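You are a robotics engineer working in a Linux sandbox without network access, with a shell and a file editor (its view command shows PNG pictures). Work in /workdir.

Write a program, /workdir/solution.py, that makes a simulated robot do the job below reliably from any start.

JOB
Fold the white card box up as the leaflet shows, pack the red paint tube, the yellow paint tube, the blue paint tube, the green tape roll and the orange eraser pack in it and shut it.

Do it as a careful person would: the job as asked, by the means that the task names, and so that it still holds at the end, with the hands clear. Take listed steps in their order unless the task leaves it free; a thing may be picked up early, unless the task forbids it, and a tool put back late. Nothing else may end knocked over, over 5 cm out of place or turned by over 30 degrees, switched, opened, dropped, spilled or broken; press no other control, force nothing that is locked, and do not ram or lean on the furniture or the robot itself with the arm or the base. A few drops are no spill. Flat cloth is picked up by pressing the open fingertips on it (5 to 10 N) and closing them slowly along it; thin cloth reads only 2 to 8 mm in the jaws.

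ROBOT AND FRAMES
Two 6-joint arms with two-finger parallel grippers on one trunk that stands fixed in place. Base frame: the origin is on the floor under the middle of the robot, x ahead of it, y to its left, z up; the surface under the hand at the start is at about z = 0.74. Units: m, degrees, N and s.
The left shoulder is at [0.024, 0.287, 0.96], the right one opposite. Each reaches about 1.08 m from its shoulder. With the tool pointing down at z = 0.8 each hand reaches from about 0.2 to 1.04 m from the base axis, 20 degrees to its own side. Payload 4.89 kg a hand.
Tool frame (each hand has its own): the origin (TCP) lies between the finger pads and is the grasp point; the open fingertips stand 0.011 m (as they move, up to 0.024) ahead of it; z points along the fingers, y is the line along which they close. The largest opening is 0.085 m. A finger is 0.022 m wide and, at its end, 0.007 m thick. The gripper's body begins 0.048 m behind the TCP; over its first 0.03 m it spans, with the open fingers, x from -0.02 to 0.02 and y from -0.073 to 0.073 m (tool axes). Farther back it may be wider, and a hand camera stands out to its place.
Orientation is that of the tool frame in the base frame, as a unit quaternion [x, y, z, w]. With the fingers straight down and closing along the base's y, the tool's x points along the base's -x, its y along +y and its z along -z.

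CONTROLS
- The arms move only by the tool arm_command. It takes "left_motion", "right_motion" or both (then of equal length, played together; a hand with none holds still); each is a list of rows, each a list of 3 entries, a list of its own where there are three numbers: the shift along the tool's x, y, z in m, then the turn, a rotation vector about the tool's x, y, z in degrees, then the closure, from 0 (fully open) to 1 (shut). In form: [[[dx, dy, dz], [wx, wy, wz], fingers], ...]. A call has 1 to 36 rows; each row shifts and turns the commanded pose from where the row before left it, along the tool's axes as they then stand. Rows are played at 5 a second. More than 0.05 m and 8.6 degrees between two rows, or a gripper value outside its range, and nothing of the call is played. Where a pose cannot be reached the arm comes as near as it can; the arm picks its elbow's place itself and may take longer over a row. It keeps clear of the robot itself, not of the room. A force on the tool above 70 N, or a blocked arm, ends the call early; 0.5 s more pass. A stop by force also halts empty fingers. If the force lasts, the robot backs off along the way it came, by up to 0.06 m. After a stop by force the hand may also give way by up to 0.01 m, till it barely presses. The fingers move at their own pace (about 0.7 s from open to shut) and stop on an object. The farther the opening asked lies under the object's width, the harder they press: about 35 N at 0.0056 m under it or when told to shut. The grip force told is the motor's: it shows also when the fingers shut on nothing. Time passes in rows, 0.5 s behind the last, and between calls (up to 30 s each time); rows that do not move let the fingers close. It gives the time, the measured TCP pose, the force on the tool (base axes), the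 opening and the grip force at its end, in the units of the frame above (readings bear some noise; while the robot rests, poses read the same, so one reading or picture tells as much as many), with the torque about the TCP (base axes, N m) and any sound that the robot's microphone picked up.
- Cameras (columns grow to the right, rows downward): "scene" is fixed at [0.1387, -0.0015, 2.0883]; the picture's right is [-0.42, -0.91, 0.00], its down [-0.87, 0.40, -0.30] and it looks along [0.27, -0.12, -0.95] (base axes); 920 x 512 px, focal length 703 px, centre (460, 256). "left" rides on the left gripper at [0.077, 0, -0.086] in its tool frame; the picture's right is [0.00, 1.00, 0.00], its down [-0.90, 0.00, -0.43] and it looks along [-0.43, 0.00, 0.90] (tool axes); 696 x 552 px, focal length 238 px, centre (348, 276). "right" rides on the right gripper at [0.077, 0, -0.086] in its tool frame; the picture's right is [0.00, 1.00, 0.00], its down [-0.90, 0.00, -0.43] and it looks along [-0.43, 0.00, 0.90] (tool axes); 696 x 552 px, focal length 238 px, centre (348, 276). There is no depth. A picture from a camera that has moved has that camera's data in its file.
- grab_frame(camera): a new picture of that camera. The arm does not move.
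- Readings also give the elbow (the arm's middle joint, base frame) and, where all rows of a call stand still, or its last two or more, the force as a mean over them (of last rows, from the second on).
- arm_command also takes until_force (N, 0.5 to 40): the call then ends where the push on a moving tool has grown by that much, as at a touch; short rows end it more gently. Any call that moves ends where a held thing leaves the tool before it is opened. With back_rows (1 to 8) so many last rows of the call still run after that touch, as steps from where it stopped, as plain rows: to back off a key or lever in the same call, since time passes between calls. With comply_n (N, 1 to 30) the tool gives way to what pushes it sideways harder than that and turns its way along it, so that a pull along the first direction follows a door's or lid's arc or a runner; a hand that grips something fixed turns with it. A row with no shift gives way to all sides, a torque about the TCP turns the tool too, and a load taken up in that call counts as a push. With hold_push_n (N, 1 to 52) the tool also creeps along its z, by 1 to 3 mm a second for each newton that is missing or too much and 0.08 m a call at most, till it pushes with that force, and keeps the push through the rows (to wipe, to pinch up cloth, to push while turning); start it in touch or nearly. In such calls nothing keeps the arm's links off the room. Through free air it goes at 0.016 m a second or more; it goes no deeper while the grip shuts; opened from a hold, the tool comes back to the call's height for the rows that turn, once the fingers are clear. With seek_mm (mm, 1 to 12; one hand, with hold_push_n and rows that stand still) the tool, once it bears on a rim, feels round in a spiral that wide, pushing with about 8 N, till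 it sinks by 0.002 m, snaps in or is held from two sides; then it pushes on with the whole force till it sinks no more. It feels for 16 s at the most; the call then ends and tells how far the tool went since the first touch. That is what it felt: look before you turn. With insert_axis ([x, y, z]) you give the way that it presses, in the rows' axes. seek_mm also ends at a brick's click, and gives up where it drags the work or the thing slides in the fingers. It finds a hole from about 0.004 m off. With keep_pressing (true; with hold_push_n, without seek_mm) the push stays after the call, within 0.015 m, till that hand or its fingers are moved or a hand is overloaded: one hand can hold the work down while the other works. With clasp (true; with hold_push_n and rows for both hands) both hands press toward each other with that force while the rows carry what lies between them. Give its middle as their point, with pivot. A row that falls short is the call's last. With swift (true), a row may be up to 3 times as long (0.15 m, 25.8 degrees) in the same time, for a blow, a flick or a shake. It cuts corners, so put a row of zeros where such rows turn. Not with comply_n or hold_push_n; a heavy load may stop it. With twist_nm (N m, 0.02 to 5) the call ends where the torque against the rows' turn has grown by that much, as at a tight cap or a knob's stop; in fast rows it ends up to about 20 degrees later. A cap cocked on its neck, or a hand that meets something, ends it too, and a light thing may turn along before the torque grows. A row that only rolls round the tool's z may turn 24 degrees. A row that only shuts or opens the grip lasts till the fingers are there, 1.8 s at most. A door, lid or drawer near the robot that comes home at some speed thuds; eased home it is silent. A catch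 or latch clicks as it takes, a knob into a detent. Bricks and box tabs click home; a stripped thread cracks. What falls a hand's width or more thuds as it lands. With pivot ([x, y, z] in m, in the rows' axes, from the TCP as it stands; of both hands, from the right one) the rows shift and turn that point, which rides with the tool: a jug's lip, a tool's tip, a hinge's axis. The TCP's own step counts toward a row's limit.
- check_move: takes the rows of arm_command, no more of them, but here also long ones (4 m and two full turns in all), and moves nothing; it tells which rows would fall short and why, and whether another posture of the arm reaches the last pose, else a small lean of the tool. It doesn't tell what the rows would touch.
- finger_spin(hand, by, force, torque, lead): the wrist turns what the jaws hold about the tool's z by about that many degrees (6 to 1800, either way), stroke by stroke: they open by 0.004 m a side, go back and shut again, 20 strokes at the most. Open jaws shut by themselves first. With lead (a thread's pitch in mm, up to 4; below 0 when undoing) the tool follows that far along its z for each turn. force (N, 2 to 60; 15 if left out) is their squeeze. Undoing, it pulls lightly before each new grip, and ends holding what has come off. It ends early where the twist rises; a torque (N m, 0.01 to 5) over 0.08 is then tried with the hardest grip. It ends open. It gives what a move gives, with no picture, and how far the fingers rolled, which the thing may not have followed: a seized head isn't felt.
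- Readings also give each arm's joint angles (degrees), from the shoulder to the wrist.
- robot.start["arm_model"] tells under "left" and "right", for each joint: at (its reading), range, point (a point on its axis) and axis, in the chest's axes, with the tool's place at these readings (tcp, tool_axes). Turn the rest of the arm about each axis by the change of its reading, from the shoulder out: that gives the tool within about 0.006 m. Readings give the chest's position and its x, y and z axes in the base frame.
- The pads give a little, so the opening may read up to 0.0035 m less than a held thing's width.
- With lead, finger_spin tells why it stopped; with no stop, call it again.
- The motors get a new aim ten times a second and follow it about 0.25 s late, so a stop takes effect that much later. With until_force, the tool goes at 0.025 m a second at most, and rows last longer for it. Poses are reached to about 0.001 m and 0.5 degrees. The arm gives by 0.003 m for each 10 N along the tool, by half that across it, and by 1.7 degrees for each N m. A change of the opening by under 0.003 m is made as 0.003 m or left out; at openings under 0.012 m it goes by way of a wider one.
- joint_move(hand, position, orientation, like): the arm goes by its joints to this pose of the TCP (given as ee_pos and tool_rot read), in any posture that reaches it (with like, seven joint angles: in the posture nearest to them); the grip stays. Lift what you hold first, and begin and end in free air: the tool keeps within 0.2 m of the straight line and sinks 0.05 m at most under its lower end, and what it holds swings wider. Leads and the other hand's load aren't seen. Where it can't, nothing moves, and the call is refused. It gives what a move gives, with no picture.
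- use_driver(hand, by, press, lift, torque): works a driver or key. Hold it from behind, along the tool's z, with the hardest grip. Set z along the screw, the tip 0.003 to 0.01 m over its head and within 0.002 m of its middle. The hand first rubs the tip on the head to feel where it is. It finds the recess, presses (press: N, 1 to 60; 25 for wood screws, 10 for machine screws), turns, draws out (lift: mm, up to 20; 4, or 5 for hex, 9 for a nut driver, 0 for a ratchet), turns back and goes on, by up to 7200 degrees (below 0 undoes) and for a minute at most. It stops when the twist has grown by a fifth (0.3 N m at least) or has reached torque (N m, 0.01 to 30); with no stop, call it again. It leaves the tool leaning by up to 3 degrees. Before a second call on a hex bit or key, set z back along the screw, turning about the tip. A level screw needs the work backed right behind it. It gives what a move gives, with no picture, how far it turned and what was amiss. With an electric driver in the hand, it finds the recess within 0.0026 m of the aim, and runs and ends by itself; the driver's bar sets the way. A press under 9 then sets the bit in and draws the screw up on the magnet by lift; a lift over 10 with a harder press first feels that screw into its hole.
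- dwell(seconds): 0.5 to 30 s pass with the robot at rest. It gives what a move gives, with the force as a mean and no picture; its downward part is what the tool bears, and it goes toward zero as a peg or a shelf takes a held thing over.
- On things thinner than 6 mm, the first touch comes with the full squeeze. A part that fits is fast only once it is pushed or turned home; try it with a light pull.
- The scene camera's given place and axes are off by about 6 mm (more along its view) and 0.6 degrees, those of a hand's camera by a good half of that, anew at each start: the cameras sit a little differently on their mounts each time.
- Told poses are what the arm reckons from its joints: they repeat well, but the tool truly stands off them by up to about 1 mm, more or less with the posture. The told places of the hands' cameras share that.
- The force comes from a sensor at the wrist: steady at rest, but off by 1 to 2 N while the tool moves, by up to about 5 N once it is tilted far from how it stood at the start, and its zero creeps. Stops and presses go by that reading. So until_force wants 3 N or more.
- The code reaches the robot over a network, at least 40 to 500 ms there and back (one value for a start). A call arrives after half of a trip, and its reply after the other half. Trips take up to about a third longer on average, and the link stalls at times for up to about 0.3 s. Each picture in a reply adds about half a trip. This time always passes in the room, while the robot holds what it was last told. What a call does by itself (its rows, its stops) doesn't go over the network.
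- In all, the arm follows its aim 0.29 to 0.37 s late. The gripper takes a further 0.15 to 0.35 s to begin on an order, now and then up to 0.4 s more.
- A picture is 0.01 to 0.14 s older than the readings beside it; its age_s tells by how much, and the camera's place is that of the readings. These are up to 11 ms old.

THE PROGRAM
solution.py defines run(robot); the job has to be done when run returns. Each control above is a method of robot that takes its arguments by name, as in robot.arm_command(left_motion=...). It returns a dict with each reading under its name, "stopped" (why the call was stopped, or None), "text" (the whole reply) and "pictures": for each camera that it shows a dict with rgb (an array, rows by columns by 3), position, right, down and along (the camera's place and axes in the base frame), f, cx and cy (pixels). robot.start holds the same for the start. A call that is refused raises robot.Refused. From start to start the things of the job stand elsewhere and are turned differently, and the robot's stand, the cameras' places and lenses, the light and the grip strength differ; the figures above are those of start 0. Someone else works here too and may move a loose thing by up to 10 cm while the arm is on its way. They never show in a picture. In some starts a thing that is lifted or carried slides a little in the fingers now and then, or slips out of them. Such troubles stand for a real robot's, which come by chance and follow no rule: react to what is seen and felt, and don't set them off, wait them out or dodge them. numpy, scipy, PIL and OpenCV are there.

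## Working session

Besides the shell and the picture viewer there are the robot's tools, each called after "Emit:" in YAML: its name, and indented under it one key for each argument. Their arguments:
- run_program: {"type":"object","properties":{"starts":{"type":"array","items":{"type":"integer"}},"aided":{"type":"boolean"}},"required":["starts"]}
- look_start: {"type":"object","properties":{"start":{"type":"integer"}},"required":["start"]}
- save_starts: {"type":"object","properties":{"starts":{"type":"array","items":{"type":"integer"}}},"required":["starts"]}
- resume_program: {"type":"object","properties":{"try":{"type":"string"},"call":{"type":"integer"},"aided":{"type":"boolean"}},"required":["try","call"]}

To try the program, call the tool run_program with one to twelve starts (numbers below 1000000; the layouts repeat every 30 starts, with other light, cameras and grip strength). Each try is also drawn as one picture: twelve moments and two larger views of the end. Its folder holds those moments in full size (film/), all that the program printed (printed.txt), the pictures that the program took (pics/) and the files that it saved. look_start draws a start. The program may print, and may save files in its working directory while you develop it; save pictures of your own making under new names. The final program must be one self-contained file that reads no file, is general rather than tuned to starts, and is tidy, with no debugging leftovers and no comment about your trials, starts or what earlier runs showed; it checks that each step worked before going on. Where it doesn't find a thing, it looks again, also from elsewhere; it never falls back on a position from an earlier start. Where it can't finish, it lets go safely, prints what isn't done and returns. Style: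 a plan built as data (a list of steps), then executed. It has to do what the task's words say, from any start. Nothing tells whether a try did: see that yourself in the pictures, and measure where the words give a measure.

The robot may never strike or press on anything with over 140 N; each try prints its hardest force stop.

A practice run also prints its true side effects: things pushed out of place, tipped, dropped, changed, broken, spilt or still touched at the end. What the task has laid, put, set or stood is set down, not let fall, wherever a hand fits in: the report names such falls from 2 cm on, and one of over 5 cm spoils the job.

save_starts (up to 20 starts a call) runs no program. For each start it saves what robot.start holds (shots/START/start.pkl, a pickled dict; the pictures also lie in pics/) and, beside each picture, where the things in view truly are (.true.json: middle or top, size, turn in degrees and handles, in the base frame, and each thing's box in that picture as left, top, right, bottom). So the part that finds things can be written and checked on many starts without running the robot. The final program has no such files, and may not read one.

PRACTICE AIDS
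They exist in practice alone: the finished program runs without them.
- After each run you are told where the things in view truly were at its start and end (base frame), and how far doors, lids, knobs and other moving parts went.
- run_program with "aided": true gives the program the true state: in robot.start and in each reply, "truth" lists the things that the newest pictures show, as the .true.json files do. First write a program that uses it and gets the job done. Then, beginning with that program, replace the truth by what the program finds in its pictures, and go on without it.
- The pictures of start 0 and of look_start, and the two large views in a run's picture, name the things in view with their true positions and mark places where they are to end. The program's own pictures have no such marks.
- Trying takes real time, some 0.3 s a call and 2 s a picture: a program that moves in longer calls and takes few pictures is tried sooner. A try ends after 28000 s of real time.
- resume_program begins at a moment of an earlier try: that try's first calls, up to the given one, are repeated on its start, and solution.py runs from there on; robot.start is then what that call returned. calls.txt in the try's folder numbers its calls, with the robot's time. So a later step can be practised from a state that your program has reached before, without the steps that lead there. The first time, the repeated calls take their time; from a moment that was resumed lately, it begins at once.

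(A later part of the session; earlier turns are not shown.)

```bash
cd /workdir; sed -n 430,844p src/c_job.py
```

```text
    def raise_side(self, order):
        """Stands a side up; the one with more room comes first."""
        self.sides = self.sides or sorted((1, -1), key=lambda side: self.cramped(self.box, [side], False))
        side = self.sides[order]
        hand = self.side_hand(side)

        def crease():
            return Crease(self.box.at(side * 96.5, 0, HALF_CARD), self.box.along(side, 0), self.box.along(side, 0))

        self.hold_floor(side, lambda: crease().corner(20, 140))
        self.rims.pop(side, None)
        fold = crease()
        self.pry(hand, fold, 45, (6.5, 6.5))
        self.overfold(hand, fold, 39, 156)

    def fold_ear(self, order, end):
        """Sweeps an ear inwards round its crease. The finger rises on the way, to lift it over the slot."""
        arms, side = self.arms, self.sides[order]
        hand, angle = self.side_hand(side), 162 if end > 0 else 154

        def pushing(a, gap=0.0):
            box, lean = self.box, np.interp(a, (40, 105, 135), (88, 76, 82))
            flat, inward = box.along(0, end), box.along(-side * sin(lean), 0, cos(lean))
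            hinge = box.at(side * 96.5, end * 65.6, HALF_CARD) + 13 * box.along(side * cos(lean), 0, sin(lean))
            behind = HALF_CARD + HALF_TIP * abs(cos(a)) + 8 * abs(sin(a)) + gap
            return way(hinge + 33 * (cos(a) * flat + sin(a) * inward) - behind * (cos(a) * inward - sin(a) * flat),
                       leaning(box.along(side, 0), 5, box.along(side, 0)))

        self.hold_floor(side, lambda: shifted(pushing(-45, 6), 125 * UP))
        arms.move({hand: [shifted(pushing(-45, 6), 48 * UP), pushing(-45, 6)]})
        arms.move({hand: [pushing(a) for a in np.linspace(-45, angle, 20)]}, speed=60)
        arms.wait(5)
        note("ear", tip(hand)); note_box()  #DEV
        arms.move({hand: [pushing(a) for a in np.linspace(angle, 70, 7)[1:]] + [shifted(pushing(70), 48 * UP)]},
                  speed=80, loaded=True)
        require(self.bare(self.look(hand), patch(108, 124, 78, 100, 12) * (side, end, 1)), "the ear still sticks out")

    def fold_front(self):
        """Stands the front wall up, rolls its inner half over the ears and presses the tabs home."""
        arms = self.arms
        choices = [(hand, np.sign(self.box.along(1, 0) @ (own_side(hand) - 0.8 * AHEAD))) for hand in HANDS[::-1]]
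        hand, side = max(choices, key=lambda choice: own_side(choice[0]) @ self.box.along(0.4 * choice[1], -1))

        def crease():
            cameras = self.box.along(0, -1), self.box.along(0, 1)
            camera = min(cameras, key=lambda camera: abs(roll(hand, self.box.at(0, -150), upright(camera))))
            return Crease(self.box.at(0, -69, HALF_CARD), self.box.along(0, -1), camera)

        def narrow():
            return Crease(self.box.at(24 * side, -69, HALF_CARD), self.box.along(0, -1), self.box.along(side, 0))

        self.hold(other(hand), (-42 * side, 10, CARD), unit(self.box.along(-0.4 * side, 1)), 25, self.box.along(0, -5),
                  lambda: narrow().corner(25, 160))
        lift, fold = crease(), narrow()
        self.rims.pop("front", None)
        for _ in range(3):
            self.pry(hand, lift, 95.3, (4, 8), 8)
            arms.move({hand: [lift.on_panel(62, 83, 20)]}, speed=30, loaded=True)
            arms.wait(1.5)
            arms.move({hand: [lift.on_panel(40, 90, 20), lift.corner(112, 35, 10)]}, speed=80, loaded=True)
            arms.travel({hand: fold.corner(112, 20, 20)})
            arms.move({hand: [fold.on_panel(*point) for point in ((15, 90, 20), (35, 88, 20), (55, 86, 20), (62, 82, 20),
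                                                                  (70, 80, 20), (80, 80, 10), (90, 80, 10))]}, speed=40)
            note("front up", tip(hand)); note_box()  #DEV
            if self.bare(self.look(hand), patch(-70, 70, -150, -115, 0)):
                break
        else:
            raise Setback("the front wall slips off the finger")
        arc = [fold.corner(-2 - 6.1 * sin(a / 2) - 30 * sin(a) + HALF_CARD * cos(a),
                           45.3 + 6.1 * cos(a / 2) + 30 * cos(a) + HALF_CARD * sin(a)) for a in (15, 30, 45, 60, 72, 84)]
        arms.move({hand: arc}, speed=30, loaded=True)
        note("rolled", tip(hand)); note_box()  #DEV

        def jaws(inner, height, opening):
            """The inner pad stands this far inside the crease."""
            return way(fold.hinge - (inner - opening / 2) * fold.out + (height - HALF_CARD) * UP, fold.upright, opening)

        arms.move({hand: [jaws(29.1, 55.9, opening) for opening in np.linspace(0, 36, 10)]
                   + [jaws(29.1, 20, 36), jaws(28.5, 2.5, 30)]}, speed=30, loaded=True)
        note("straddled", tip(hand)); note_box()  #DEV
        for opening in (26, 22, 18, 15, 12, 9, 5.5):
            arms.move({hand: [jaws(opening / 2 + max(opening / 2 - 1.5, 3), 5.5, opening)] * 3}, speed=30, loaded=True)
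            note("closing", tip(hand), arms.state[hand + "_finger_force"]); note_box()  #DEV
        arms.wait(2)
        note("waited", tip(hand)); note_box()  #DEV
        arms.move({hand: [jaws(13.5, 5.5, 21)] * 4 + [jaws(13.5, 62, 21), jaws(4, 62, 0)]}, speed=80, loaded=True)
        note("opened", tip(hand)); note_box()  #DEV
        for height in (41, 38):
            arms.move({hand: [jaws(4, 52, 0), jaws(4, height, 0), jaws(4, height, 0)]}, speed=20, loaded=True)
            note("pressed", tip(hand)); note_box()  #DEV
            if arms.clicks >= 2:
                break
        self.rise([hand])
        require(arms.clicks, "the tabs did not click into their slots")
        self.rims["tray"] = TRAY_RIM

    def hold_tray(self, hand, x):
        """One hand presses the tray's floor down for the other one's work on the lid."""
        side = -1 if hand == "left" else 1
        self.hold(hand, (x, -18, CARD), self.box.along(side, 0), 35, self.box.along(0, 3),
                  lambda: way(self.box.at(-150 * side, 30, 200), upright(self.box.along(0, -1))))

    def on_lid(self, hand, slopes, pinch, opening=0.0, bend=0.0):
        """Jaws astride the flap, for these slopes of back wall and lid."""
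        box, side = self.box, -1 if hand == "left" else 1
        up = box.along(0, cos(slopes[1] + bend), sin(slopes[1] + bend))
        return way(box.at(pinch.offset * side, *along_lid(slopes, LID_LENGTH)) + pinch.beyond * up,
                   aim(-cos(20) * up - sin(20) * box.along(side, 0), box.along(side, 0)), opening)

    def pinch_lid(self, hand, pinch):
        """Shuts the jaws on the upright lid and tells whether it is between them."""
        self.arms.move({hand: [self.on_lid(hand, LID_UPRIGHT, pinch)] * 6})
        note("taken", tip(hand), self.arms.state[hand + "_finger_force"]); note_box()  #DEV
        self.pinching, self.pinch = hand if self.arms.width(hand) > 1 else None, pinch
        return bool(self.pinching)

    def catch_lid(self, hand, rests=(LID_OPEN, LID_LOW)):
        """Catches the lid's edge between open jaws at one of its resting slopes and draws it upright."""
        def astride(slopes, gap, depth, opening):
            y, z = along_lid(slopes, LID_LENGTH + FLAP_LENGTH)
            return way(self.box.at(-UNDER_FLAP.offset * own_side(hand)[1], y + gap - opening / 2, z - depth),
                       self.on_lid(hand, LID_UPRIGHT, UNDER_FLAP).axes, opening)

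        for rest in rests:
            self.fly({hand: astride(rest, 35, -35, 84)})
            drawn = [astride(slopes, gap, 25, opening) for slopes, gap, opening
                     in zip(np.linspace(rest, LID_UPRIGHT, 4), (-8, -4, 0, 4), (84, 84, 65, 25))]
            self.arms.move({hand: [astride(rest, 35, 25, 84), *drawn, self.on_lid(hand, LID_UPRIGHT, UNDER_FLAP, 20)]}, speed=110)
            note("astride", tip(hand)); note_box()  #DEV
            if self.pinch_lid(hand, UNDER_FLAP):
                self.straighten_lid(hand)
                return True
        return False

    def straighten_lid(self, hand):
        """Pulls the pinched lid up until it is taut, which tells where on it the fingertips are."""
        arms, slack = self.arms, self.arms.here(hand)
        arms.attempt({hand: [shifted(slack, height * UP) for height in np.arange(1.5, 28, 1.5)]}, until_force=10)
        note("pulled", tip(hand), tip(other(hand))); note_box()  #DEV
        self.pinch = self.pinch._replace(beyond=self.pinch.beyond + arms.pose(hand)[0][2] - slack.place[2])

    def hold_lid(self, hand, pinch):
        """Has one hand hold the lid upright by `pinch` and the other one hold the tray down."""
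        if self.pinching == other(hand):
            self.let_go()
        if not self.holding:
            self.hold_tray(other(hand), 0)
        require(self.pinching or self.catch_lid(hand), "the lid is not between the fingers")
        self.arms.move({hand: [self.arms.aimed[hand]._replace(opening=14)] * 4 + [self.on_lid(hand, LID_UPRIGHT, pinch, 14)]},
                       speed=80, loaded=True)
        require(self.pinch_lid(hand, pinch), "the lid slipped out")

    def swing_lid(self):
        """Pries the flat lid ajar and carries its far edge up on a finger's flank, so that it stays at a slope."""
        arms, length = self.arms, LID_LENGTH + FLAP_LENGTH
        back, lid = (Crease(self.box.at(52, y, HALF_CARD), self.box.along(0, 1), self.box.along(0, -1))
                     for y in (BACK_HINGE, BACK_HINGE + BACK_LENGTH))
        self.rims.pop("lid", None)
        self.fly({"right": lid.corner(length + 7, 160)})
        if self.lift_edge("right", lid, length, (3.5, 4), 30):
            arms.move({"right": [lid.on_panel(30, length - 4, 9)] * 2 + [lid.on_panel(28, length + 6, 5)]}, speed=60, loaded=True)
        arms.move({"right": [lid.corner(length + 8, 60), lid.corner(length + 6, 6)]}, speed=120)
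        swing = [back.carrying(angle, 205) for angle in np.linspace(6, 90, 13)]
        arms.move({"right": swing + swing[:5:-1] + [back.carrying(40, 230)]}, speed=110, loaded=True)
        note("back"); note_box()  #DEV

    def raise_back(self):
        """Takes the lid by its edge and stands the back wall up by it."""
        arms = self.arms
        self.hold_tray("left", 48)
        self.ceiling = 240
        if "lid" in self.rims or not self.catch_lid("right"):
            self.swing_lid()
            require(self.catch_lid("right", [LID_LOW]), "the lid is not between the fingers")
        stand = [self.on_lid("right", slopes, self.pinch) for slopes in (LID_UPRIGHT, (70, 95), (80, 98), (100, 103))]
        arms.move({"right": stand[1:]}, speed=50, loaded=True)
        arms.wait(6)
        note(tip("right")); note_box()  #DEV
        arms.move({"right": stand[::-1]}, speed=50, loaded=True)
        require(arms.width("right") > 1, "the lid slipped out")

    def fold_wing(self, side):
        """One hand holds the lid upright while the other one sweeps a wing round onto its inside."""
        arms, hand = self.arms, "right" if side > 0 else "left"
        self.hold_lid(other(hand), NEAR_WING)

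        def pushing(a, gap=0.0):
            flat, inward = self.box.along(side, 0), self.box.along(0, -1)
            behind = HALF_CARD + HALF_TIP * abs(cos(a)) + FINGER * abs(sin(a)) + gap
            return way(self.box.at(side * 92.3, *along_lid(LID_UPRIGHT, 85)) + 28 * (cos(a) * flat + sin(a) * inward)
                       - behind * (cos(a) * inward - sin(a) * flat), aim(-UP - 0.85 * flat + 0.22 * cos(a) * inward, inward))

        self.fly({hand: shifted(pushing(0, 12), self.box.along(45 * side, 0))})
        arms.move({hand: [pushing(0, 12)]})
        arms.move({hand: [pushing(a) for a in np.linspace(0, 172, 21)]}, speed=50)
        pushed, gape = arms.steady_force(hand, 6), arms.width(other(hand))
        note("over", tip(hand), tip(other(hand))); note_box()  #DEV
        arms.move({hand: [pushing(a) for a in np.linspace(172, 70, 7)[1:]] + [pushing(70, 25)]}, speed=80, loaded=True)
        resistance = (pushed - arms.steady_force(hand)) @ self.box.R
        note("resistance", resistance); note_box()  #DEV
        require(1 < gape < 6, "the lid gave way instead of the wing")
        require(resistance @ unit((side, -1, 0)) > 1, "the wing slipped off the finger")

    def fold_flap(self):
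        """Pinches the flap and twists it over, only so far that it will later spring against the front wall."""
        arms = self.arms
        self.hold_lid("left", ON_FLAP)

        def twisted(bend, pinch=ON_FLAP, opening=0.0):
            slopes = np.add(LID_UPRIGHT, np.subtract(LID_OPEN, LID_UPRIGHT) * min(bend / 50, 1))
            return self.on_lid("left", slopes, pinch, opening, bend)

        arms.move({"left": [twisted(bend) for bend in np.linspace(0, 103, 13)]}, speed=60, loaded=True)
        arms.wait(6)
        note("twist", tip("left")); note_box()  #DEV
        require(arms.width("left") > 1, "the flap slipped out")
        arms.move({"left": [twisted(bend) for bend in (90, 75, 60)] + [twisted(60, ON_FLAP, 25)] * 4
                   + [twisted(60, ON_FLAP._replace(beyond=60), 25)]}, speed=80, loaded=True)
        self.pinching = None
        note("released"); note_box()  #DEV
        self.rise()

    # ----- packing

    def hand_for(self, point):
        return "left" if point[1] > self.box.origin[1] else "right"

    def grasp_yaw(self, hand, name):
        """The camera's heading for a grasp: along the thing, or for a round one with most room for the fingers."""
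        place, thing = self.places[name], THINGS[name]
        home = heading(SHOULDER[hand] - place.origin)
        if thing.symmetry:
            return min((place.yaw, place.yaw + 180), key=lambda yaw: abs(wrap(yaw - home)))
        others = np.vstack([self.box.world(TRAY_RIM[:, :3] * (0.9, 0.9, 0))]
                           + [footprint(THINGS[key], at) for key, at in self.places.items() if key != name])

        def room(yaw):
            fingers = Frame(place.origin, yaw).world([(0, -40, 0), (0, 40, 0)])
            return min(60, np.linalg.norm(others[:, None] - fingers, axis=2).min()) - abs(yaw - home) / 100

        return max(home + np.arange(-90, 90, 15), key=room)

    def lower(self, hand, goal):
        """Goes down to `goal`, at last so slowly that a touch dents nothing. Tells whether it was stopped."""
        return self.arms.attempt({hand: [shifted(goal, height * UP) for height in range(20, -1, -2)]}, until_force=4.5)

    def pick(self, hand, name):
        """Takes a thing up, looking at it on the way down, and tells the heading that it is held at."""
        arms, thing = self.arms, THINGS[name]
        opening = thing.width + (9 if self.in_box(self.places[name]) else 20)

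        def over(height, opening=opening):
            return way(self.places[name].origin + height * UP, upright(level(self.grasp_yaw(hand, name))), opening)

        self.fly({hand: over(120), other(hand): self.aside(other(hand))})
        for height in (120, 58):
            arms.travel({hand: over(height)})
            seen = find_thing([self.look(hand)], thing, self.places[name].origin, height)
            note_thing(name, seen, height)  #DEV
            require(seen, f"the {name} is not where it was")
            self.places[name] = seen
        yaw = self.grasp_yaw(hand, name)
        arms.move({hand: [over(56)]}, speed=120)
        if self.lower(hand, over(4.5)):
            arms.move({hand: [shifted(arms.here(hand), 4 * UP)]})
        grasp = arms.here(hand)._replace(opening=thing.grip)
        arms.move({hand: [grasp] * 6})
        note("gripped", tip(hand), arms.state[hand + "_finger_force"]); note_thing(name, seen)  #DEV
        self.carrying = hand
        require(arms.grips(hand) and arms.width(hand) < thing.grip + 12, f"the {name} is not between the fingers")
        clear = 14 * unit(seen.origin - self.box.at(0, 50)) if "front" in self.rims else 0 * UP
        stop = arms.attempt({hand: [shifted(grasp, clear + 2 * UP), shifted(grasp, clear + OVER_THINGS * UP)]}, speed=100)
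        note("lifted", tip(hand), stop); note_thing(name, seen)  #DEV
        require(not stop and arms.grips(hand), f"the {name} slipped out")
        return yaw

    def bearing(self, hand, name, place, height):
        """The hand holds a thing this high over a place, with its length along the place's x."""
        axes = min((upright(place.along(s, 0)) for s in (1, -1)), key=lambda axes: abs(roll(hand, place.origin, axes)))
        return way(place.origin + height * UP, axes, THINGS[name].grip)

    def carry(self, hand, name, place):
        """Takes the held thing over a place, no higher than it has to be."""
        arms = self.arms
        crosses = any(self.in_box(Frame(point, 0), 75) for point in np.linspace(arms.tip(hand), place.origin, 30))
        goal = self.bearing(hand, name, place, OVER_WALLS if crosses else OVER_THINGS)
        lack = goal.place[2] - arms.pose(hand)[0][2]
        if lack > 5:
            require(not arms.attempt({hand: [shifted(arms.here(hand), lack * UP)]}, speed=100), f"the {name} slipped out")
        stop = arms.attempt({hand: arms.route(hand, goal)}, speed=160)
        note("carried", tip(hand), stop); note_thing(name, place)  #DEV
        require(arms.grips(hand), f"the {name} slipped out")
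        require(not stop, f"a move was stopped: {stop}")

    def put(self, hand, name, place, floor=0.0):
        """Sets the held thing down by feel, lets go and looks at it."""
        arms = self.arms
        self.carry(hand, name, place)
        self.lower(hand, self.bearing(hand, name, place, floor + 2))
        note("down", tip(hand), arms.state["stopped"]); note_thing(name, place)  #DEV
        require(arms.grips(hand), f"the {name} slipped out")
        require(arms.tip(hand)[2] < TABLE + floor + 30, f"the {name} landed on a wall")
        released = arms.here(hand)._replace(opening=arms.width(hand) + 7)
        arms.move({hand: [released] * 5 + [shifted(released, 30 * UP)]}, speed=60)
        self.carrying = None
        arms.move({hand: [shifted(released, 115 * UP)]})
        seen = find_thing([self.look(hand)], THINGS[name], place.origin, 40)
        note_thing(name, seen, "put")  #DEV
        self.places[name] = seen or place

    def in_box(self, place, margin=0.0):
        return "tray" in self.rims and (abs(self.box.local(place.origin)[:2]) - margin < (85, 52)).all()

    def pack(self, name):
        """Brings a thing into the box from the side, clear of the raised lid.

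        One that has fallen into the box is set in its slot if the fingers can get at it."""
        x, y, turned = THINGS[name].slot
        if name not in self.places:
            self.overlook("left")
            require(not self.find_things([name]) or not self.find_in_box([name]), f"the {name} is not found")
        hand = self.hand_for(self.places[name].origin)
        try:
            self.pick(hand, name)
        except Setback:
            if not self.in_box(self.places[name]):
                raise
            self.let_go()
            return
        beside = self.box.local(self.places[name].origin)[0]
        if abs(beside) > 100:
            self.carry(hand, name, Frame(self.box.at(np.clip(beside, -180, 180), 40), self.box.yaw + turned))
        self.carry(hand, name, Frame(self.box.at(x, 22), self.box.yaw + turned))
        self.sight_box(hand)
        self.put(hand, name, Frame(self.box.at(x, y), self.box.yaw + turned), CARD)
        require(self.in_box(self.places[name]), f"the {name} is not in the box")

    def check_contents(self):
        """Packs again what does not show in the box and turns up on the table."""
        missing = self.find_in_box(THINGS)
        lost = missing and self.find_things(missing, strict=True)
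        for name in missing:
            if name in lost:
                print(f"The {name} shows neither in the box nor on the table.")
            elif not self.in_box(self.places[name]):
                self.pack(name)

    # ----- shutting

    def ridge(self, ajar, bend, radius, opening=50.0, push=0.0):
        """Open fingers astride the flap's crease: the near one on the flap, the far one on the lid."""
        box = self.box
        down = vec(-cos(ajar - bend), sin(ajar - bend))
        point = (vec(BACK_HINGE + push - LID_LENGTH * cos(ajar), 46.3 + LID_LENGTH * sin(ajar)) + radius * down
                 + HALF_CARD * vec(down[1], -down[0]))
        lean = np.degrees(np.arcsin((radius * sin(bend) + HALF_CARD * (1 - cos(bend))) / 50)) - ajar if radius > 0 else 0
        return self.near_finger(*point, lean, opening)

    def near_finger(self, y, z, lean, opening=50.0):
        across = self.box.along(1, 0)
        return way(self.box.at(0, y, z), turn(across, lean) @ upright(across), opening, (0, opening / 2))

    def shut(self):
        """Pushes the lid over, bends the flap in between two fingers and presses it down inside the front wall."""
        self.overlook("right")
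        self.hold("left", (-88, -67, WALL_TOP), self.box.along(-1, 0), 35, self.box.along(0, 0),
                  lambda: way(self.box.at(40, 0, 200), upright(self.box.along(1, 0))))
        arms, box = self.arms, self.box
        back = Crease(box.at(0, BACK_HINGE, HALF_CARD), box.along(0, 1), box.along(1, 0))
        lid = Crease(box.at(0, BACK_HINGE, 46.3), box.along(0, 1), box.along(1, 0))

        def backstop(x, y, z):
            away = unit(box.along(-1, 0.8))
            return touch(box.at(x, y, z), leaning(away, 35, -away), box.along(0, -1))

        self.fly({"right": back.carrying(48, 195)})
        arms.move({"right": [back.carrying(a, np.interp(a, (55, 90), (172, 160))) for a in range(50, 91, 10)]
                   + [lid.on_panel(a, np.interp(a, (100, 155), (98, 118)), np.interp(a, (90, 135), (20, 0)))
                      for a in (100, 112, 124, 135, 145, 155)]}, speed=80, loaded=True)
        note("lid over", tip("right")); note_box()  #DEV
        arms.move({"right": [self.ridge(27, 58, -1, opening) for opening in (*np.linspace(0, 50, 8), 50, 50)]
                   + [self.ridge(27, 58, 23)]}, speed=40, loaded=True)
        note("astride", tip("right")); note_box()  #DEV
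        holder = arms.aimed["left"]
        arms.move({"left": [shifted(holder, 17 * UP), shifted(holder, 32 * UP + box.along(-37, 0))]}, speed=60, loaded=True)
        self.holding = None
        arms.move({"left": [backstop(-140, 0, 70), backstop(-130, 90, 70), backstop(-15, 90, 32)]})
        arms.move({"left": [backstop(-15, 70.5, 32)]}, speed=30)
        note("backstop", tip("left")); note_box()  #DEV
        arms.move({"right": [self.ridge(ajar, bend, radius, push=push) for ajar, bend, radius, push in (
            (25, 85, 23, 3), (23, 103, 22, 5), (20, 106, 22, 5), (16, 104, 22, 5), (12, 101, 19, 4))]}, speed=30)
        note("in", tip("right")); note_box()  #DEV
        arms.move({"right": [self.ridge(8.5, 97, 13, push=1), self.near_finger(-63.5, 52, -1), self.near_finger(-63.5, 52, -5),
                             self.near_finger(-63.5, 51.5, -6)]}, speed=30, loaded=True)
        arms.wait(6)
        note("pressed", tip("right")); note_box()  #DEV
        arms.move({"right": [shifted(arms.aimed["right"], 25 * UP)]}, speed=20, loaded=True)
        arms.move({"left": [backstop(-15, 90, 32)]}, speed=30)
        self.rise()
        note("clear"); note_box()  #DEV
        self.check_shut()

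    def check_shut(self):
        """Seen at a slant, the table has to show just over the lid's far side and over its hinge."""
        self.fly({"left": self.aside("left"), "right": way(self.box.at(55, 37, 125), upright(self.box.along(0, -1)))})
        self.arms.wait(5)
        view = self.look("right")
        for band in (patch(58, 66, -55, -20, -95)[:, ::-1], patch(-85, -35, 58, 66, 72)[:, (0, 2, 1)]):
            require(self.bare(view, band), "the lid has sprung open")
        tape, seen = view.read("green", self.box.world(patch(-85, 85, -55, 55, 20))[None])
        note("tape", seen.mean(), (tape * seen).mean())  #DEV
        require((tape * seen).mean() < 0.04, "the things still show")

    def stand_clear(self):
        self.fly({hand: self.aside(hand) for hand in HANDS})
```

```bash
cd /workdir; cat src/b_sight.py; cat src/d_plan.py src/z_dev.py src/build.py
```

```text
# ------------------------------------------------------------------------------------------ shapes

TABLE = 740.0
CARD = 3.0
WALL_TOP = 48.3
FRONT_MIDDLE = -66.0


def rim(corners, low=0.0, high=CARD, step=5.0):
    """Points along an edge of the box's right half (card to the left of the way) and their mirror
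    images: x, y, the heights of the edge's foot and top, and the outward normal."""
    rows = []
    for a, b in zip(np.array(corners, float), np.array(corners[1:], float)):
        length, (dx, dy) = np.linalg.norm(b - a), unit(b - a)
        count = max(int((length - 4) / step), 1)
        rows += [(*(a + (b - a) * (2 + (length - 4) * (i + 0.5) / count) / length), low, high, dy, -dx)
                 for i in range(count)]
    return np.vstack([rows, np.array(rows) * (-1, 1, 1, 1, -1, 1)])


def mirrored(corners):
    return np.array([(x, y, 0) for x, y in corners] + [(-x, y, 0) for x, y in corners[::-1]], float)


def oblong(x0, x1, y0, y1):
    return np.array([(x0, y0, 0), (x1, y0, 0), (x1, y1, 0), (x0, y1, 0)], float)


FRONT_RIM = np.vstack([rim([(0, -164.3), (35, -164.3)]), rim([(37, -167.5), (69, -167.5)]),
                       rim([(71, -164.3), (91, -164.3), (93, -128)])])
SIDE_RIM = np.vstack([rim([(99.5, -124.5), (130, -124.5), (139.5, -105), (139.5, -67)]),
                      rim([(141.5, -66), (141.5, 66)]), rim([(139.5, 67), (139.5, 98), (130, 118), (108, 118)])])
LID_RIM = np.vstack([rim([(129, 160), (129, 221), (93, 235.5)]), rim([(87, 242.5), (76, 278), (0, 278)])])
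TRAY_RIM = np.vstack([rim([(0, -71.5), (92, -71.5)], 1.5, WALL_TOP), rim([(97.2, -60), (97.2, 62)], 1.5, 46.5)])
FLAT_RIMS = {"front": FRONT_RIM, "lid": LID_RIM, 1: SIDE_RIM[SIDE_RIM[:, 0] > 0], -1: SIDE_RIM[SIDE_RIM[:, 0] < 0]}
RIMS = {"blank": np.vstack(list(FLAT_RIMS.values())), "walls": TRAY_RIM}  #DEV
BLANK = mirrored([(92, -168), (96, -125), (140, -125), (142, 110), (129, 160), (129, 221), (90, 240), (76, 278)])
OPEN_BOX = mirrored([(98, -72), (98, 120), (129, 160), (129, 221), (90, 240), (76, 278)])


def patch(x0, x1, y0, y1, height, step=1.5):
    x, y = np.meshgrid(np.arange(x0, x1 + 0.1, step), np.arange(y0, y1 + 0.1, step))
    return np.column_stack([x.ravel(), y.ravel(), np.full(x.size, height)])


def ring(inner, outer, height):
    points = patch(-outer, outer, -outer, outer, height)
    radius = np.linalg.norm(points[:, :2], axis=1)
    return points[(radius >= inner) & (radius <= outer)]


def tube_looks(colour):
    """A tube is a wedge that shows a black cap and a white label in a coloured frame."""
    flanks = [(x, side * (10.5 - 0.055 * x + d), 5 if x < -8 else 11)
              for x in range(-36, 21, 2) for side in (-1, 1) for d in (-1, 0, 1)]
    frame = np.vstack([flanks, patch(-37.5, -36, -12, 12, 5), patch(19.5, 21, -7.5, 7.5, 17)])
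    label = np.vstack([patch(-30, -9, -5, 5, 11), patch(-7, 14, -5, 5, 17)])
    return [[(colour, frame), ("not " + colour, label), ("not table", label), ("dark", patch(33, 42, -4.5, 4.5, 11)),
             ("ground", patch(-40, 40, 20, 26, 4)), ("ground", patch(-40, 40, -26, -20, 4)),
             ("ground", patch(-56, -50, -18, 18, 4))]]


def eraser_looks():
    """The pack is orange, or white with glare and then told by its size on the bare table."""
    top = patch(-24, 24, -17, 17, 18)
    sides = [patch(*limits, 18) for limits in ((-24, 24, 20, 32), (-24, 24, -32, -20), (27, 39, -17, 17), (-39, -27, -17, 17))]
    return [[("orange", top), ("ground", ring(38, 46, 4))] + [("not orange", side) for side in sides],
            [("not green", top)] + [("pale", patch(-22, 22, y, y + 6, 18)) for y in (-16, 10)]
            + [("table", side) for side in sides]]


def tape_looks():
    return [[("green", ring(15, 22, 18)), ("not green", np.vstack([ring(0, 10, 18), ring(26, 32, 18)]))]]


# `least` is the lowest score that counts as seen, `grip` the opening that holds the thing without
# denting it and `slot` its place in the box: x, y and the turn of its length.
Thing = namedtuple("Thing", "looks least symmetry length width grip slot")
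THINGS = {
    "red paint tube": Thing(tube_looks("red"), 0.14, 360, 87, 29, 21.7, (-61, 0, 90)),
    "yellow paint tube": Thing(tube_looks("yellow"), 0.14, 360, 87, 29, 21.7, (-28, 0, 90)),
    "blue paint tube": Thing(tube_looks("blue"), 0.14, 360, 87, 29, 21.7, (61, 0, 90)),
    "green tape roll": Thing(tape_looks(), 0.3, 0, 48, 48, 43, (16.5, 33, 0)),
    "orange eraser pack": Thing(eraser_looks(), 0.25, 180, 50, 36, 31, (16.5, -25, 0)),
}


def footprint(thing, place, margin=0.0):
    return place.world(oblong(-1, 1, -1, 1) * (thing.length / 2 + margin, thing.width / 2 + margin, 0))


# ------------------------------------------------------------------------------------------- sight

SHUT_FINGER = np.array([(-8, 20), (18, 20), (33, 35), (38, 68), (78, 77), (205, 134), (335, 210), (400, 300),
                        (0, 300), (0, 170), (0, 170), (0, 150), (-8, 70)])
OPEN_FINGER = np.array([(82, 36), (118, 36), (142, 52), (182, 96), (240, 114), (285, 128), (355, 202), (400, 300),
                        (0, 300), (0, 170), (85, 170), (108, 150), (78, 84)])


def ramp(values, low, high):
    return np.clip((values - low) / (high - low), 0, 1)


def table_tint(rgb):
    """The commonest greyish green of a picture, as logarithms of red and of blue over green."""
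    colour = cv2.blur(rgb.astype(np.float32), (5, 5)).reshape(-1, 3) + 4
    colour = colour[(colour[:, 1] > 80) & (colour[:, 1] < 200)]
    counts, reds, blues = np.histogram2d(*np.log(colour[:, ::2] / colour[:, 1:2]).T, 34, [(-0.3, 0.04), (-0.4, -0.06)])
    i, j = np.unravel_index(cv2.GaussianBlur(counts, (0, 0), 1.5).argmax(), counts.shape)
    return vec(reds[i:i + 2].mean(), blues[j:j + 2].mean())


class View:
    """A hand camera's picture, turned into maps of how much each pixel looks like this or that.

    `brink` is the x of the table's near edge: the wooden floor short of it counts as bare ground."""

    def __init__(self, picture, opening, tint, mount, brink=0.0):
        self.mount, self.brink = mount, brink
        self.told = 1000 * np.array(picture["position"]), np.column_stack([picture[k] for k in ("right", "down", "along")])
        self.focal, self.centre = picture["f"], vec(picture["cx"], picture["cy"]) - 0.5
        self.seen = self._clear_of_fingers(picture["rgb"].shape[:2], opening)
        colour = (cv2.GaussianBlur(picture["rgb"].astype(np.float32), (0, 0), 0.6) + 4) / np.exp([tint[0], 0, tint[1]])
        red, blue = np.log(colour[..., 0] / colour[..., 1]), np.log(colour[..., 2] / colour[..., 1])
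        cloth = (np.hypot(red, blue) < 0.05) & (colour[..., 1] > 70) & (self.seen > 0)
        colour /= np.median(colour[cloth]) if cloth.sum() > 3000 else np.percentile(colour[self.seen > 0], 75) / 1.65
        light = colour.mean(axis=2)
        strength = np.hypot(red - 0.11, blue - 0.12) * ramp(picture["rgb"].min(axis=2).astype(float), 245, 230)
        hue = np.degrees(np.arctan2(blue - 0.12, red - 0.11))

        def tinted(middle, spread, faint, full):
            return ramp(strength, faint, full) * ramp(abs(wrap(hue - middle)), spread + 12, spread) * ramp(light, 0.3, 0.45)

        layers = {"card": np.maximum(light - 1, 0) + 4.5 * np.maximum(light - colour[..., 1], 0),
                  "dark": ramp(light, 1.25, 0.6), "red": tinted(0, 22, 0.06, 0.25), "yellow": tinted(-82, 20, 0.06, 0.22),
                  "blue": tinted(105, 35, 0.08, 0.22), "green": tinted(-131, 15, 0.28, 0.42),
                  "orange": tinted(-42, 24, 0.1, 0.3) * ramp(light, 0.7, 0.9)}
        layers["table"] = (ramp(cv2.blur(red + blue, (3, 3)), 0.19, 0.12) * ramp(np.hypot(red, blue), 0.24, 0.14)
                           * ramp(light, 0.35, 0.5) * ramp(light, 1.75, 1.55))
        layers["white"] = ramp(light, 1.2, 1.45) * ramp(strength, 0.3, 0.18) * (1 - layers["table"])
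        layers["ground"] = np.minimum(layers["table"] + ramp(strength, 0.2, 0.12) * ramp(light, 0.6, 0.9), 1)
        layers["paper"] = layers["ground"] - layers["table"]
        layers["pale"] = np.maximum(layers["white"], layers["orange"])
        self.layers = {name: layer.astype(np.float32) for name, layer in layers.items()}

    def _clear_of_fingers(self, shape, opening):
        mask = np.ones(shape, np.float32)
        outline = SHUT_FINGER + (OPEN_FINGER - SHUT_FINGER) * opening / FULL_OPENING
        for side in (-1, 1):
            cv2.fillPoly(mask, [np.int32(self.centre + outline * (side, 1))], 0)
        return mask

    def camera(self):
        place, axes = self.told
        return place + axes @ self.mount[3:], axes @ Rotation.from_rotvec(self.mount[:3], degrees=True).as_matrix()

    def pixels(self, points):
        place, axes = self.camera()
        local = (points - place) @ axes
        return self.centre + self.focal * local[..., :2] / np.maximum(local[..., 2:], 1e-3)

    def read(self, layer, points):
        """A map's values where a grid of points shows, and whether they show at all."""
        pixels = np.clip(self.pixels(points), -9, 9999).astype(np.float32)
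        name = layer.replace("not ", "")
        values, seen = (cv2.remap(image, pixels, None, cv2.INTER_LINEAR) for image in (self.layers[name], self.seen))
        if name in ("ground", "red", "yellow", "orange"):
            values[points[..., 0] < self.brink] = name == "ground"
        return (values if name == layer else 1 - values), seen > 0.99


def chart(views, layer, grid, unseen):
    """A map over a grid of points, from all views; the nearer view counts for more."""
    total, weights = np.full(grid.shape[:2], unseen * 1e-6), np.full(grid.shape[:2], 1e-6)
    for view in views:
        values, seen = view.read(layer, grid)
        weight = seen * (400 / np.linalg.norm(grid - view.camera()[0], axis=2)) ** 6
        total, weights = total + weight * values, weights + weight
    return (total / weights).astype(np.float32)


def grid_round(middle, reach, step, height=0.0):
    cells = np.round(np.broadcast_to(reach, 2) / step)
    x, y = np.meshgrid(*(middle[i] + step * np.arange(-cells[i], cells[i] + 1) for i in (0, 1)), indexing="ij")
    return np.dstack([x, y, np.full_like(x, TABLE + height)])


def search(views, parts, middle, reach, step, yaws, unseen=0.3, clutter=None):
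    """The best match near `middle` of a shape whose parts each should show on one map, and its score.

    A match on the `clutter`, a set of points, counts for much less."""
    margin = int(max(np.linalg.norm(points[:, :2], axis=1).max() for _, points in parts) / step) + 1
    places = grid_round(middle, reach, step)
    wide = (np.array(places.shape[:2]) // 2 + margin) * step
    charts = {key: chart(views, key[0], grid_round(middle, wide, step, key[1]), unseen)
              for key in {(layer, height) for layer, points in parts for height in points[:, 2]}}

    def mean_over(layer, points, yaw):
        total, cells = 0.0, np.round(points @ turn(UP, yaw)[:2].T / step).astype(int) + margin
        for height in set(points[:, 2]):
            stencil = np.zeros((2 * margin + 1,) * 2, np.float32)
            np.add.at(stencil, tuple(cells[points[:, 2] == height].T), 1 / len(points))
            total = total + cv2.matchTemplate(charts[layer, height], stencil, cv2.TM_CCORR)
        return total

    best, likely = (0.0, None), places[..., 0] > views[0].brink - 8
    if clutter is not None:
        likely = likely * np.where(KDTree(clutter).query(places)[0] < 8, 0.35, 1)
    for yaw in yaws:
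        score = likely * np.prod([mean_over(*part, yaw) for part in parts], axis=0)
        if score.max() > best[0]:
            best = float(score.max()), Frame(places[np.unravel_index(score.argmax(), score.shape)], yaw)
    return best


def find_thing(views, thing, middle, reach, clutter=None, strict=False):
    """Where a thing lies, or None."""
    found = [(thing.least * (1.7 if strict else 1), None)]
    for parts in thing.looks:
        _, rough = search(views, parts, middle, reach, 3.0, range(0, thing.symmetry or 1, 10), clutter=clutter)
        if rough:
            yaws = rough.yaw + np.arange(-10, 11, 2) if thing.symmetry else [0]
            found.append(search(views, parts, rough.origin, 6, 1.0, yaws, clutter=clutter))
    DEV["score"] = max([0] + [match[0] for match in found[1:]])  #DEV
    return max(found, key=lambda match: match[0])[1]


def rim_points(view, rims, box):
    """The rims in the base frame: their foot where the camera sees the outer face, else their top."""
    outward = np.column_stack([rims[:, 4:], np.zeros(len(rims))])
    facing = np.sum((box.local(view.camera()[0])[:2] - rims[:, :2]) * rims[:, 4:], axis=1) > 0
    return np.column_stack([rims[:, :2], np.where(facing, rims[:, 2], rims[:, 3])]), outward


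def find_edges(view, rims, box, reach):
    """Where the card ends near each rim point: the points, their normals and the pixels found."""
    points, outward = rim_points(view, rims, box)
    offsets = np.arange(-reach - 4, reach + 4.1, 0.5)
    lines = box.world(points[:, None] + offsets[:, None] * outward[:, None])
    card, seen = view.read("card", lines)
    table, white, dark, paper = (view.read(layer, lines)[0] for layer in ("table", "white", "dark", "paper"))
    card = cv2.GaussianBlur(np.minimum(card, 1.5) + 0.6 * (1 - table), (0, 0), 1.2, sigmaY=0.01)
    inside, outside = np.s_[:, :-16], np.s_[:, 16:]
    border = ((table[inside] < 0.5) & ((table[outside] > 0.6) | (dark[inside] < 0.35) & (dark[outside] > 0.8))
              | (white[inside] > 0.8) & (card[outside] < 1.1) & (paper[outside] < 0.5))
    fall = (card[:, 6:-10] - card[:, 10:-6]) * border * seen[inside] * seen[outside]
    weights = np.maximum(fall - 0.6 * fall.max(axis=1, keepdims=True), 0)
    weights *= abs(np.arange(fall.shape[1]) - fall.argmax(axis=1)[:, None]) < 5
    good = fall.max(axis=1) > 0.2
    shift = (weights[good] @ offsets[8:-8]) / weights[good].sum(axis=1)
    return points[good], outward[good], view.pixels(box.world(points[good] + shift[:, None] * outward[good]))


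def edge_errors(view, box, edges):
    """How far each edge that was found lies outside its rim, in mm."""
    points, outward, pixels = edges
    place, axes = view.camera()
    rays = np.column_stack([(pixels - view.centre) / view.focal, np.ones(len(pixels))]) @ axes.T
    hits = place + rays * ((TABLE + points[:, 2:] - place[2]) / rays[:, 2:])
    return np.sum((box.local(hits) - points) * outward, axis=1)


# How firmly the fit holds to zero the edges' common outward shift and a camera's turn and shift.
STIFFNESS = vec(1, 4, 4, 8, 0.4, 0.4, 0.2)


def fit_box(views, rims, box, mount=None):
    """The box's place that fits the edges near a rough one, or None. A `mount` is corrected with it."""
    def placed(values):
        if mount is not None:
            mount[:] = values[4:]
        return Frame(vec(*values[:2], TABLE), values[2])

    def errors(values):
        box = placed(values)
        return np.concatenate([edge_errors(view, box, found) - values[3] for view, found in zip(views, edges)]
                              + [values[3:] * STIFFNESS[:len(values) - 3]])

    values = np.r_[box.origin[:2], box.yaw, 0, [] if mount is None else mount]
    for reach in (12, 6, 3):
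        edges = [find_edges(view, rims, placed(values), reach) for view in views]
        values = least_squares(errors, values, loss="cauchy", f_scale=reach / 4).x
    box = placed(values)
    held, bare = [], []
    for view, found in zip(views, edges):
        points, outward, _ = (part[abs(edge_errors(view, box, found) - values[3]) < 1.5] for part in found)
        held.append(np.column_stack([outward[:, :2], np.cross(points, outward)[:, 2] / 100]))
        points, outward = rim_points(view, rims, box)
        table, seen = view.read("table", box.world(points - 14 * outward)[None])
        bare += list(table[seen] > 0.5)
    held = np.vstack(held)
    DEV["fit"] = "n%d/%d eig%.0f bare%.2f bloat%.2f rms%.2f" % (len(held), len(bare), np.linalg.eigvalsh(held.T @ held)[0], np.mean(bare + [0]), values[3], 1.48 * np.median(abs(errors(values))))  #DEV
    return box if np.linalg.eigvalsh(held.T @ held)[0] > 3 and np.mean(bare) < 0.12 else None


def find_box(views, rims, middle, reach, yaws):
    """Where the box is, looked for far round `middle`, or None."""
    parts = []
    for some, inside, outside in ((rims[rims[:, 3] == CARD], "white", "table"), (rims[rims[:, 3] > CARD], "paper", "not paper")):
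        parts += [(layer, np.vstack([np.c_[some[:, :2] + side * d * some[:, 4:], some[:, 3]] for d in (4, 8, 12)]))
                  for layer, side in ((inside, -1), (outside, 1)) if len(some)]
    _, rough = search(views, parts, middle, reach, 4.0, yaws, 0.5)
    DEV["rough"] = _, rough  #DEV
    return rough and fit_box(views, rims, rough)


def refit_box(views, rims, before):
    """Where the box is now: near its last place or farther off, whichever meets more edges. Or None."""
    def edges_met(box):
        return sum(np.sum(abs(edge_errors(view, box, find_edges(view, rims, box, 3))) < 2) for view in views)

    fits = [fit_box(views, rims, before), find_box(views, rims, before.origin, 130, before.yaw + np.arange(-60, 61, 4))]
    return max(filter(None, fits), key=edges_met, default=None)


def stamp(mask, grid, outline):
    """Marks a polygon of base-frame points on a mask that lies over `grid`."""
    cells = (outline[:, :2] - grid[0, 0, :2]) / (grid[1, 0, 0] - grid[0, 0, 0])
    cv2.fillPoly(mask, [np.int32(np.round(cells[:, ::-1]))], 1)


def find_room(views, box):
    """The near right and far left corners of the stretch of table that bears only the blank and small
    things, and the points round it where something bulky shows."""
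    grid = grid_round(box.origin, 650, 4.0)
    tables, seen = np.swapaxes([view.read("table", grid) for view in views], 0, 1)
    free = np.max(tables * seen, axis=0)
    blank = np.zeros(free.shape, np.uint8)
    stamp(blank, grid, box.world(BLANK))
    taken = (cv2.blur(free, (3, 3)) < 0.5) & (cv2.dilate(blank, np.ones((7, 7))) == 0)
    _, labels = cv2.connectedComponents(taken.astype(np.uint8))
    taken &= np.bincount(labels.ravel(), seen.any(axis=0).ravel())[labels] * 16 > 8000
    taken[:, [0, -1]] = True
    middle = len(grid) // 2
    runs = np.column_stack([taken[:, middle::-1].argmax(axis=1), taken[:, middle:].argmax(axis=1)])
    near, far = np.minimum.accumulate(runs[middle::-1]), np.minimum.accumulate(runs[middle:])
    spans = np.minimum(near[:, None], far[None])
    areas = spans.sum(axis=2) * np.add.outer(range(len(near)), range(len(far))) ** 2
    i, j = np.unravel_index(areas.argmax(), areas.shape)
    limits = middle + np.array([[-i, 1 - spans[i, j, 0]], [j, spans[i, j, 1] - 1]])
    DEV["taken"] = taken, limits  #DEV
    bulky = cv2.morphologyEx(np.uint8(taken & seen.any(axis=0)), cv2.MORPH_OPEN, np.ones((10, 10)))
    return grid[limits[:, 0], limits[:, 1], :2], grid[bulky > 0]


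# -------------------------------------------------------------------------------------------- plan

Step = namedtuple("Step", "what action arguments", defaults=[()])

PLAN = [
    Step("find the blank", Job.find_blank),
    *[Step(f"set up the {hand} camera", Job.calibrate, (hand,)) for hand in HANDS],
    Step("clear the way for folding", Job.clear_way),
    Step("stand the first side up", Job.raise_side, (0,)),
    Step("make room for the other folds", Job.shift_blank),
    Step("stand the second side up", Job.raise_side, (1,)),
    *[Step(f"fold the {which} side's {where} ear in", Job.fold_ear, (order, end))
      for order, which in ((1, "second"), (0, "first")) for end, where in ((1, "back"), (-1, "front"))],
    Step("fold and lock the front wall", Job.fold_front),
    Step("clear the way for the lid", Job.clear_way),
    Step("square the tray up", Job.square_up),
    Step("stand the back wall and the lid up", Job.raise_back),
    Step("fold the lid's left wing", Job.fold_wing, (-1,)),
    Step("fold the lid's right wing", Job.fold_wing, (1,)),
    Step("fold the lid's flap", Job.fold_flap),
    *[Step(f"pack the {name}", Job.pack, (name,)) for name in THINGS],
    Step("check that all five things are in the box", Job.check_contents),
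    Step("shut the lid", Job.shut),
    Step("take the hands away", Job.stand_clear),
]


TRIES = 4


def carry_out(job, step):
    """Does a step, and after a setback lets go and does it again. Tells whether it is done."""
    for _ in range(TRIES):
        try:
            step.action(job, *step.arguments)
            return True
        except (Setback, job.robot.Refused, ValueError) as setback:
            print(f"{step.what}: {setback}")
            note("FAILED", setback)  #DEV
            job.places.clear()
            job.let_go()
            if DEV.get("once"): return False  #DEV
    return False


def run(robot):
    robot = Spy(robot)  #DEV
    job = Job(robot)
    for number, step in enumerate(PLAN):
        if not begin(job, number, step): continue  #DEV
        if not carry_out(job, step):
            print("Not done:", "; ".join(step.what for step in PLAN[number:]))
            return


# ---- development only
import pickle, base64
np.set_printoptions(precision=1, suppress=True, linewidth=200)
DEV = {"job": None, "truth": {}, "seen": [], "n": 0, "t": 0, "last": None, "resume": None, "states": {}, "fit": "", "score": 0}
LOG = open("log.txt", "w", buffering=1)
class Spy:
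    def __init__(s, robot):
        s.r = robot; s.start = robot.start; s.eat(robot.start)
    def eat(s, rep):
        DEV["seen"] = [t["name"] for t in rep.get("truth") or []]
        DEV["truth"].update({t["name"]: t for t in rep.get("truth") or []}); DEV["t"] = rep.get("time", DEV["t"])
        txt = rep.get("text") or ""
        extra = " ".join(l for l in txt.split("\n") if any(k in l for k in ("heard", "short by")))[:200]
        if rep.get("stopped") or extra: note("!!", (rep.get("stopped") or "")[:150], extra)
        return rep
    def __getattr__(s, k):
        f = getattr(s.r, k)
        if k == "Refused": return f
        def g(**kw):
            DEV["n"] += 1
            return s.eat(f(**kw))
        return g
def note(*a): print(f"[{DEV['n']}]", *a, file=LOG)
def _f(v): return "(" + " ".join(f"{x:.1f}" for x in v) + ")"
def _tf(t): return Frame([t["centre"][0] * 1000, t["centre"][1] * 1000, TABLE], t["yaw"])
def tip(h):
    J = DEV["job"]; a = J.arms
    return f"{h[0]} tip{_f(J.box.local(a.tip(h)))} e{_f(J.box.R.T @ (a.pose(h)[0] - a.aimed[h].place))} F{_f(J.box.R.T @ a.force(h))} w{a.width(h):.1f}"
def note_box(scene=False):
    J = DEV["job"]
    if scene: J.robot.grab_frame(camera="scene")
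    J = DEV["job"]; t = DEV["truth"].get("white card box")
    if not t or "white card box" not in DEV["seen"] and not DEV["seen"]: return print("      box", _f([*J.box.origin[:2], J.box.yaw]), file=LOG)
    b = _tf(t)
    print("      true", _f([*J.box.local(b.origin)[:2], wrap(b.yaw - J.box.yaw)]) if "white card box" in DEV["seen"] else "?", "tilt%s" % t["tilt"] if t["tilt"] else "", " ".join(
        "".join(w[0] for w in n[15:].split()) + "=%.0f" % DEV["truth"][n]["now"] for n in sorted(DEV["seen"])
        if "now" in DEV["truth"][n] and n.startswith("white") and abs(DEV["truth"][n]["now"]) > 0.5), file=LOG)
def note_thing(name, place, tag=""):
    t = DEV["truth"].get(name) if name in DEV["seen"] else None; sym = THINGS[name].symmetry
    e = "" if not (t and place) else _f([*place.local(_tf(t).origin)[:2], wrap((t["yaw"] - place.yaw) * 360 / sym) * sym / 360 if sym else 0]) + f" z{t['foot_top_z'][0]*1000-740:.0f} tilt{t['tilt']}"
    print("      ", name[:3], tag, place and _f([*place.origin[:2], place.yaw]), "%.2f" % DEV["score"], "true", e, file=LOG)
def begin(J, k, step):
    if k == 0: DEV["first"] = resume(J)
    if k < DEV["first"] or DEV["last"] and k >= DEV["last"]: return False
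    print(f"== {k} {step.what} @call {DEV['n']} t={DEV['t']:.0f}", file=LOG)
    d = {a: b for a, b in J.__dict__.items() if a not in ("robot", "arms")}
    enc = lambda v: ("F", v.origin, v.yaw) if isinstance(v, Frame) else tuple(v) if isinstance(v, Pinch) else {a: enc(b) for a, b in v.items()} if isinstance(v, dict) else v
    DEV["states"].setdefault(k, pickle.dumps((DEV["n"], enc(d), {h: tuple(w) for h, w in J.arms.aimed.items()})))
    pickle.dump(DEV["states"], open("states.pkl", "wb"))
    return True
def resume(J):
    if not DEV["resume"]: return 0
    k, blob = DEV["resume"]; DEV["n"], d, aimed = pickle.loads(base64.b64decode(blob))
    dec = lambda v: Frame(*v[1:]) if isinstance(v, tuple) and v and isinstance(v[0], str) and v[0] == "F" else {a: dec(b) for a, b in v.items()} if isinstance(v, dict) else v
    J.__dict__.update(dec(d)); J.arms.aimed = {h: Way(*w) for h, w in aimed.items()}
    if J.pinch: J.pinch = Pinch(*J.pinch)
    if J.clutter is None: J.clutter = np.zeros((1, 3))
    return k
"""build.py [final] [last=K] [from=RUNPREFIX:K]  -> /workdir/solution.py"""
import sys,glob,pickle,base64,re
a=dict(x.split('=') if '=' in x else (x,1) for x in sys.argv[1:])
s=''.join(open(f'/workdir/src/{n}.py').read() for n in ('a_core','b_sight','c_job','d_plan'))
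if 'final' in a:
    s=''.join(l for l in s.splitlines(True) if not l.rstrip().endswith('#DEV'))
    assert 'DEV' not in s and not re.search(r'\bnote(_\w+)?\(',s)
else:
    s+=open('/workdir/src/z_dev.py').read()
    if 'last' in a: s+=f'DEV["last"]={a["last"]}\n'
    if 'once' in a: s+='DEV["once"]=1\n'
    if 'slow' in a: s+='DEV["slow"]=1\n'
    if 'from' in a:
        r,k=a['from'].split(':'); d=glob.glob(f'/workdir/runs/{r}*')[0]; blob=pickle.load(open(d+'/states.pkl','rb'))[int(k)]
        s+=f'DEV["resume"]=({k},{base64.b64encode(blob)!r})\n'; print('resume',d.split('/')[-1],'call',pickle.loads(blob)[0])
open('/workdir/solution.py','w').write(s); compile(s,'solution.py','exec')
```

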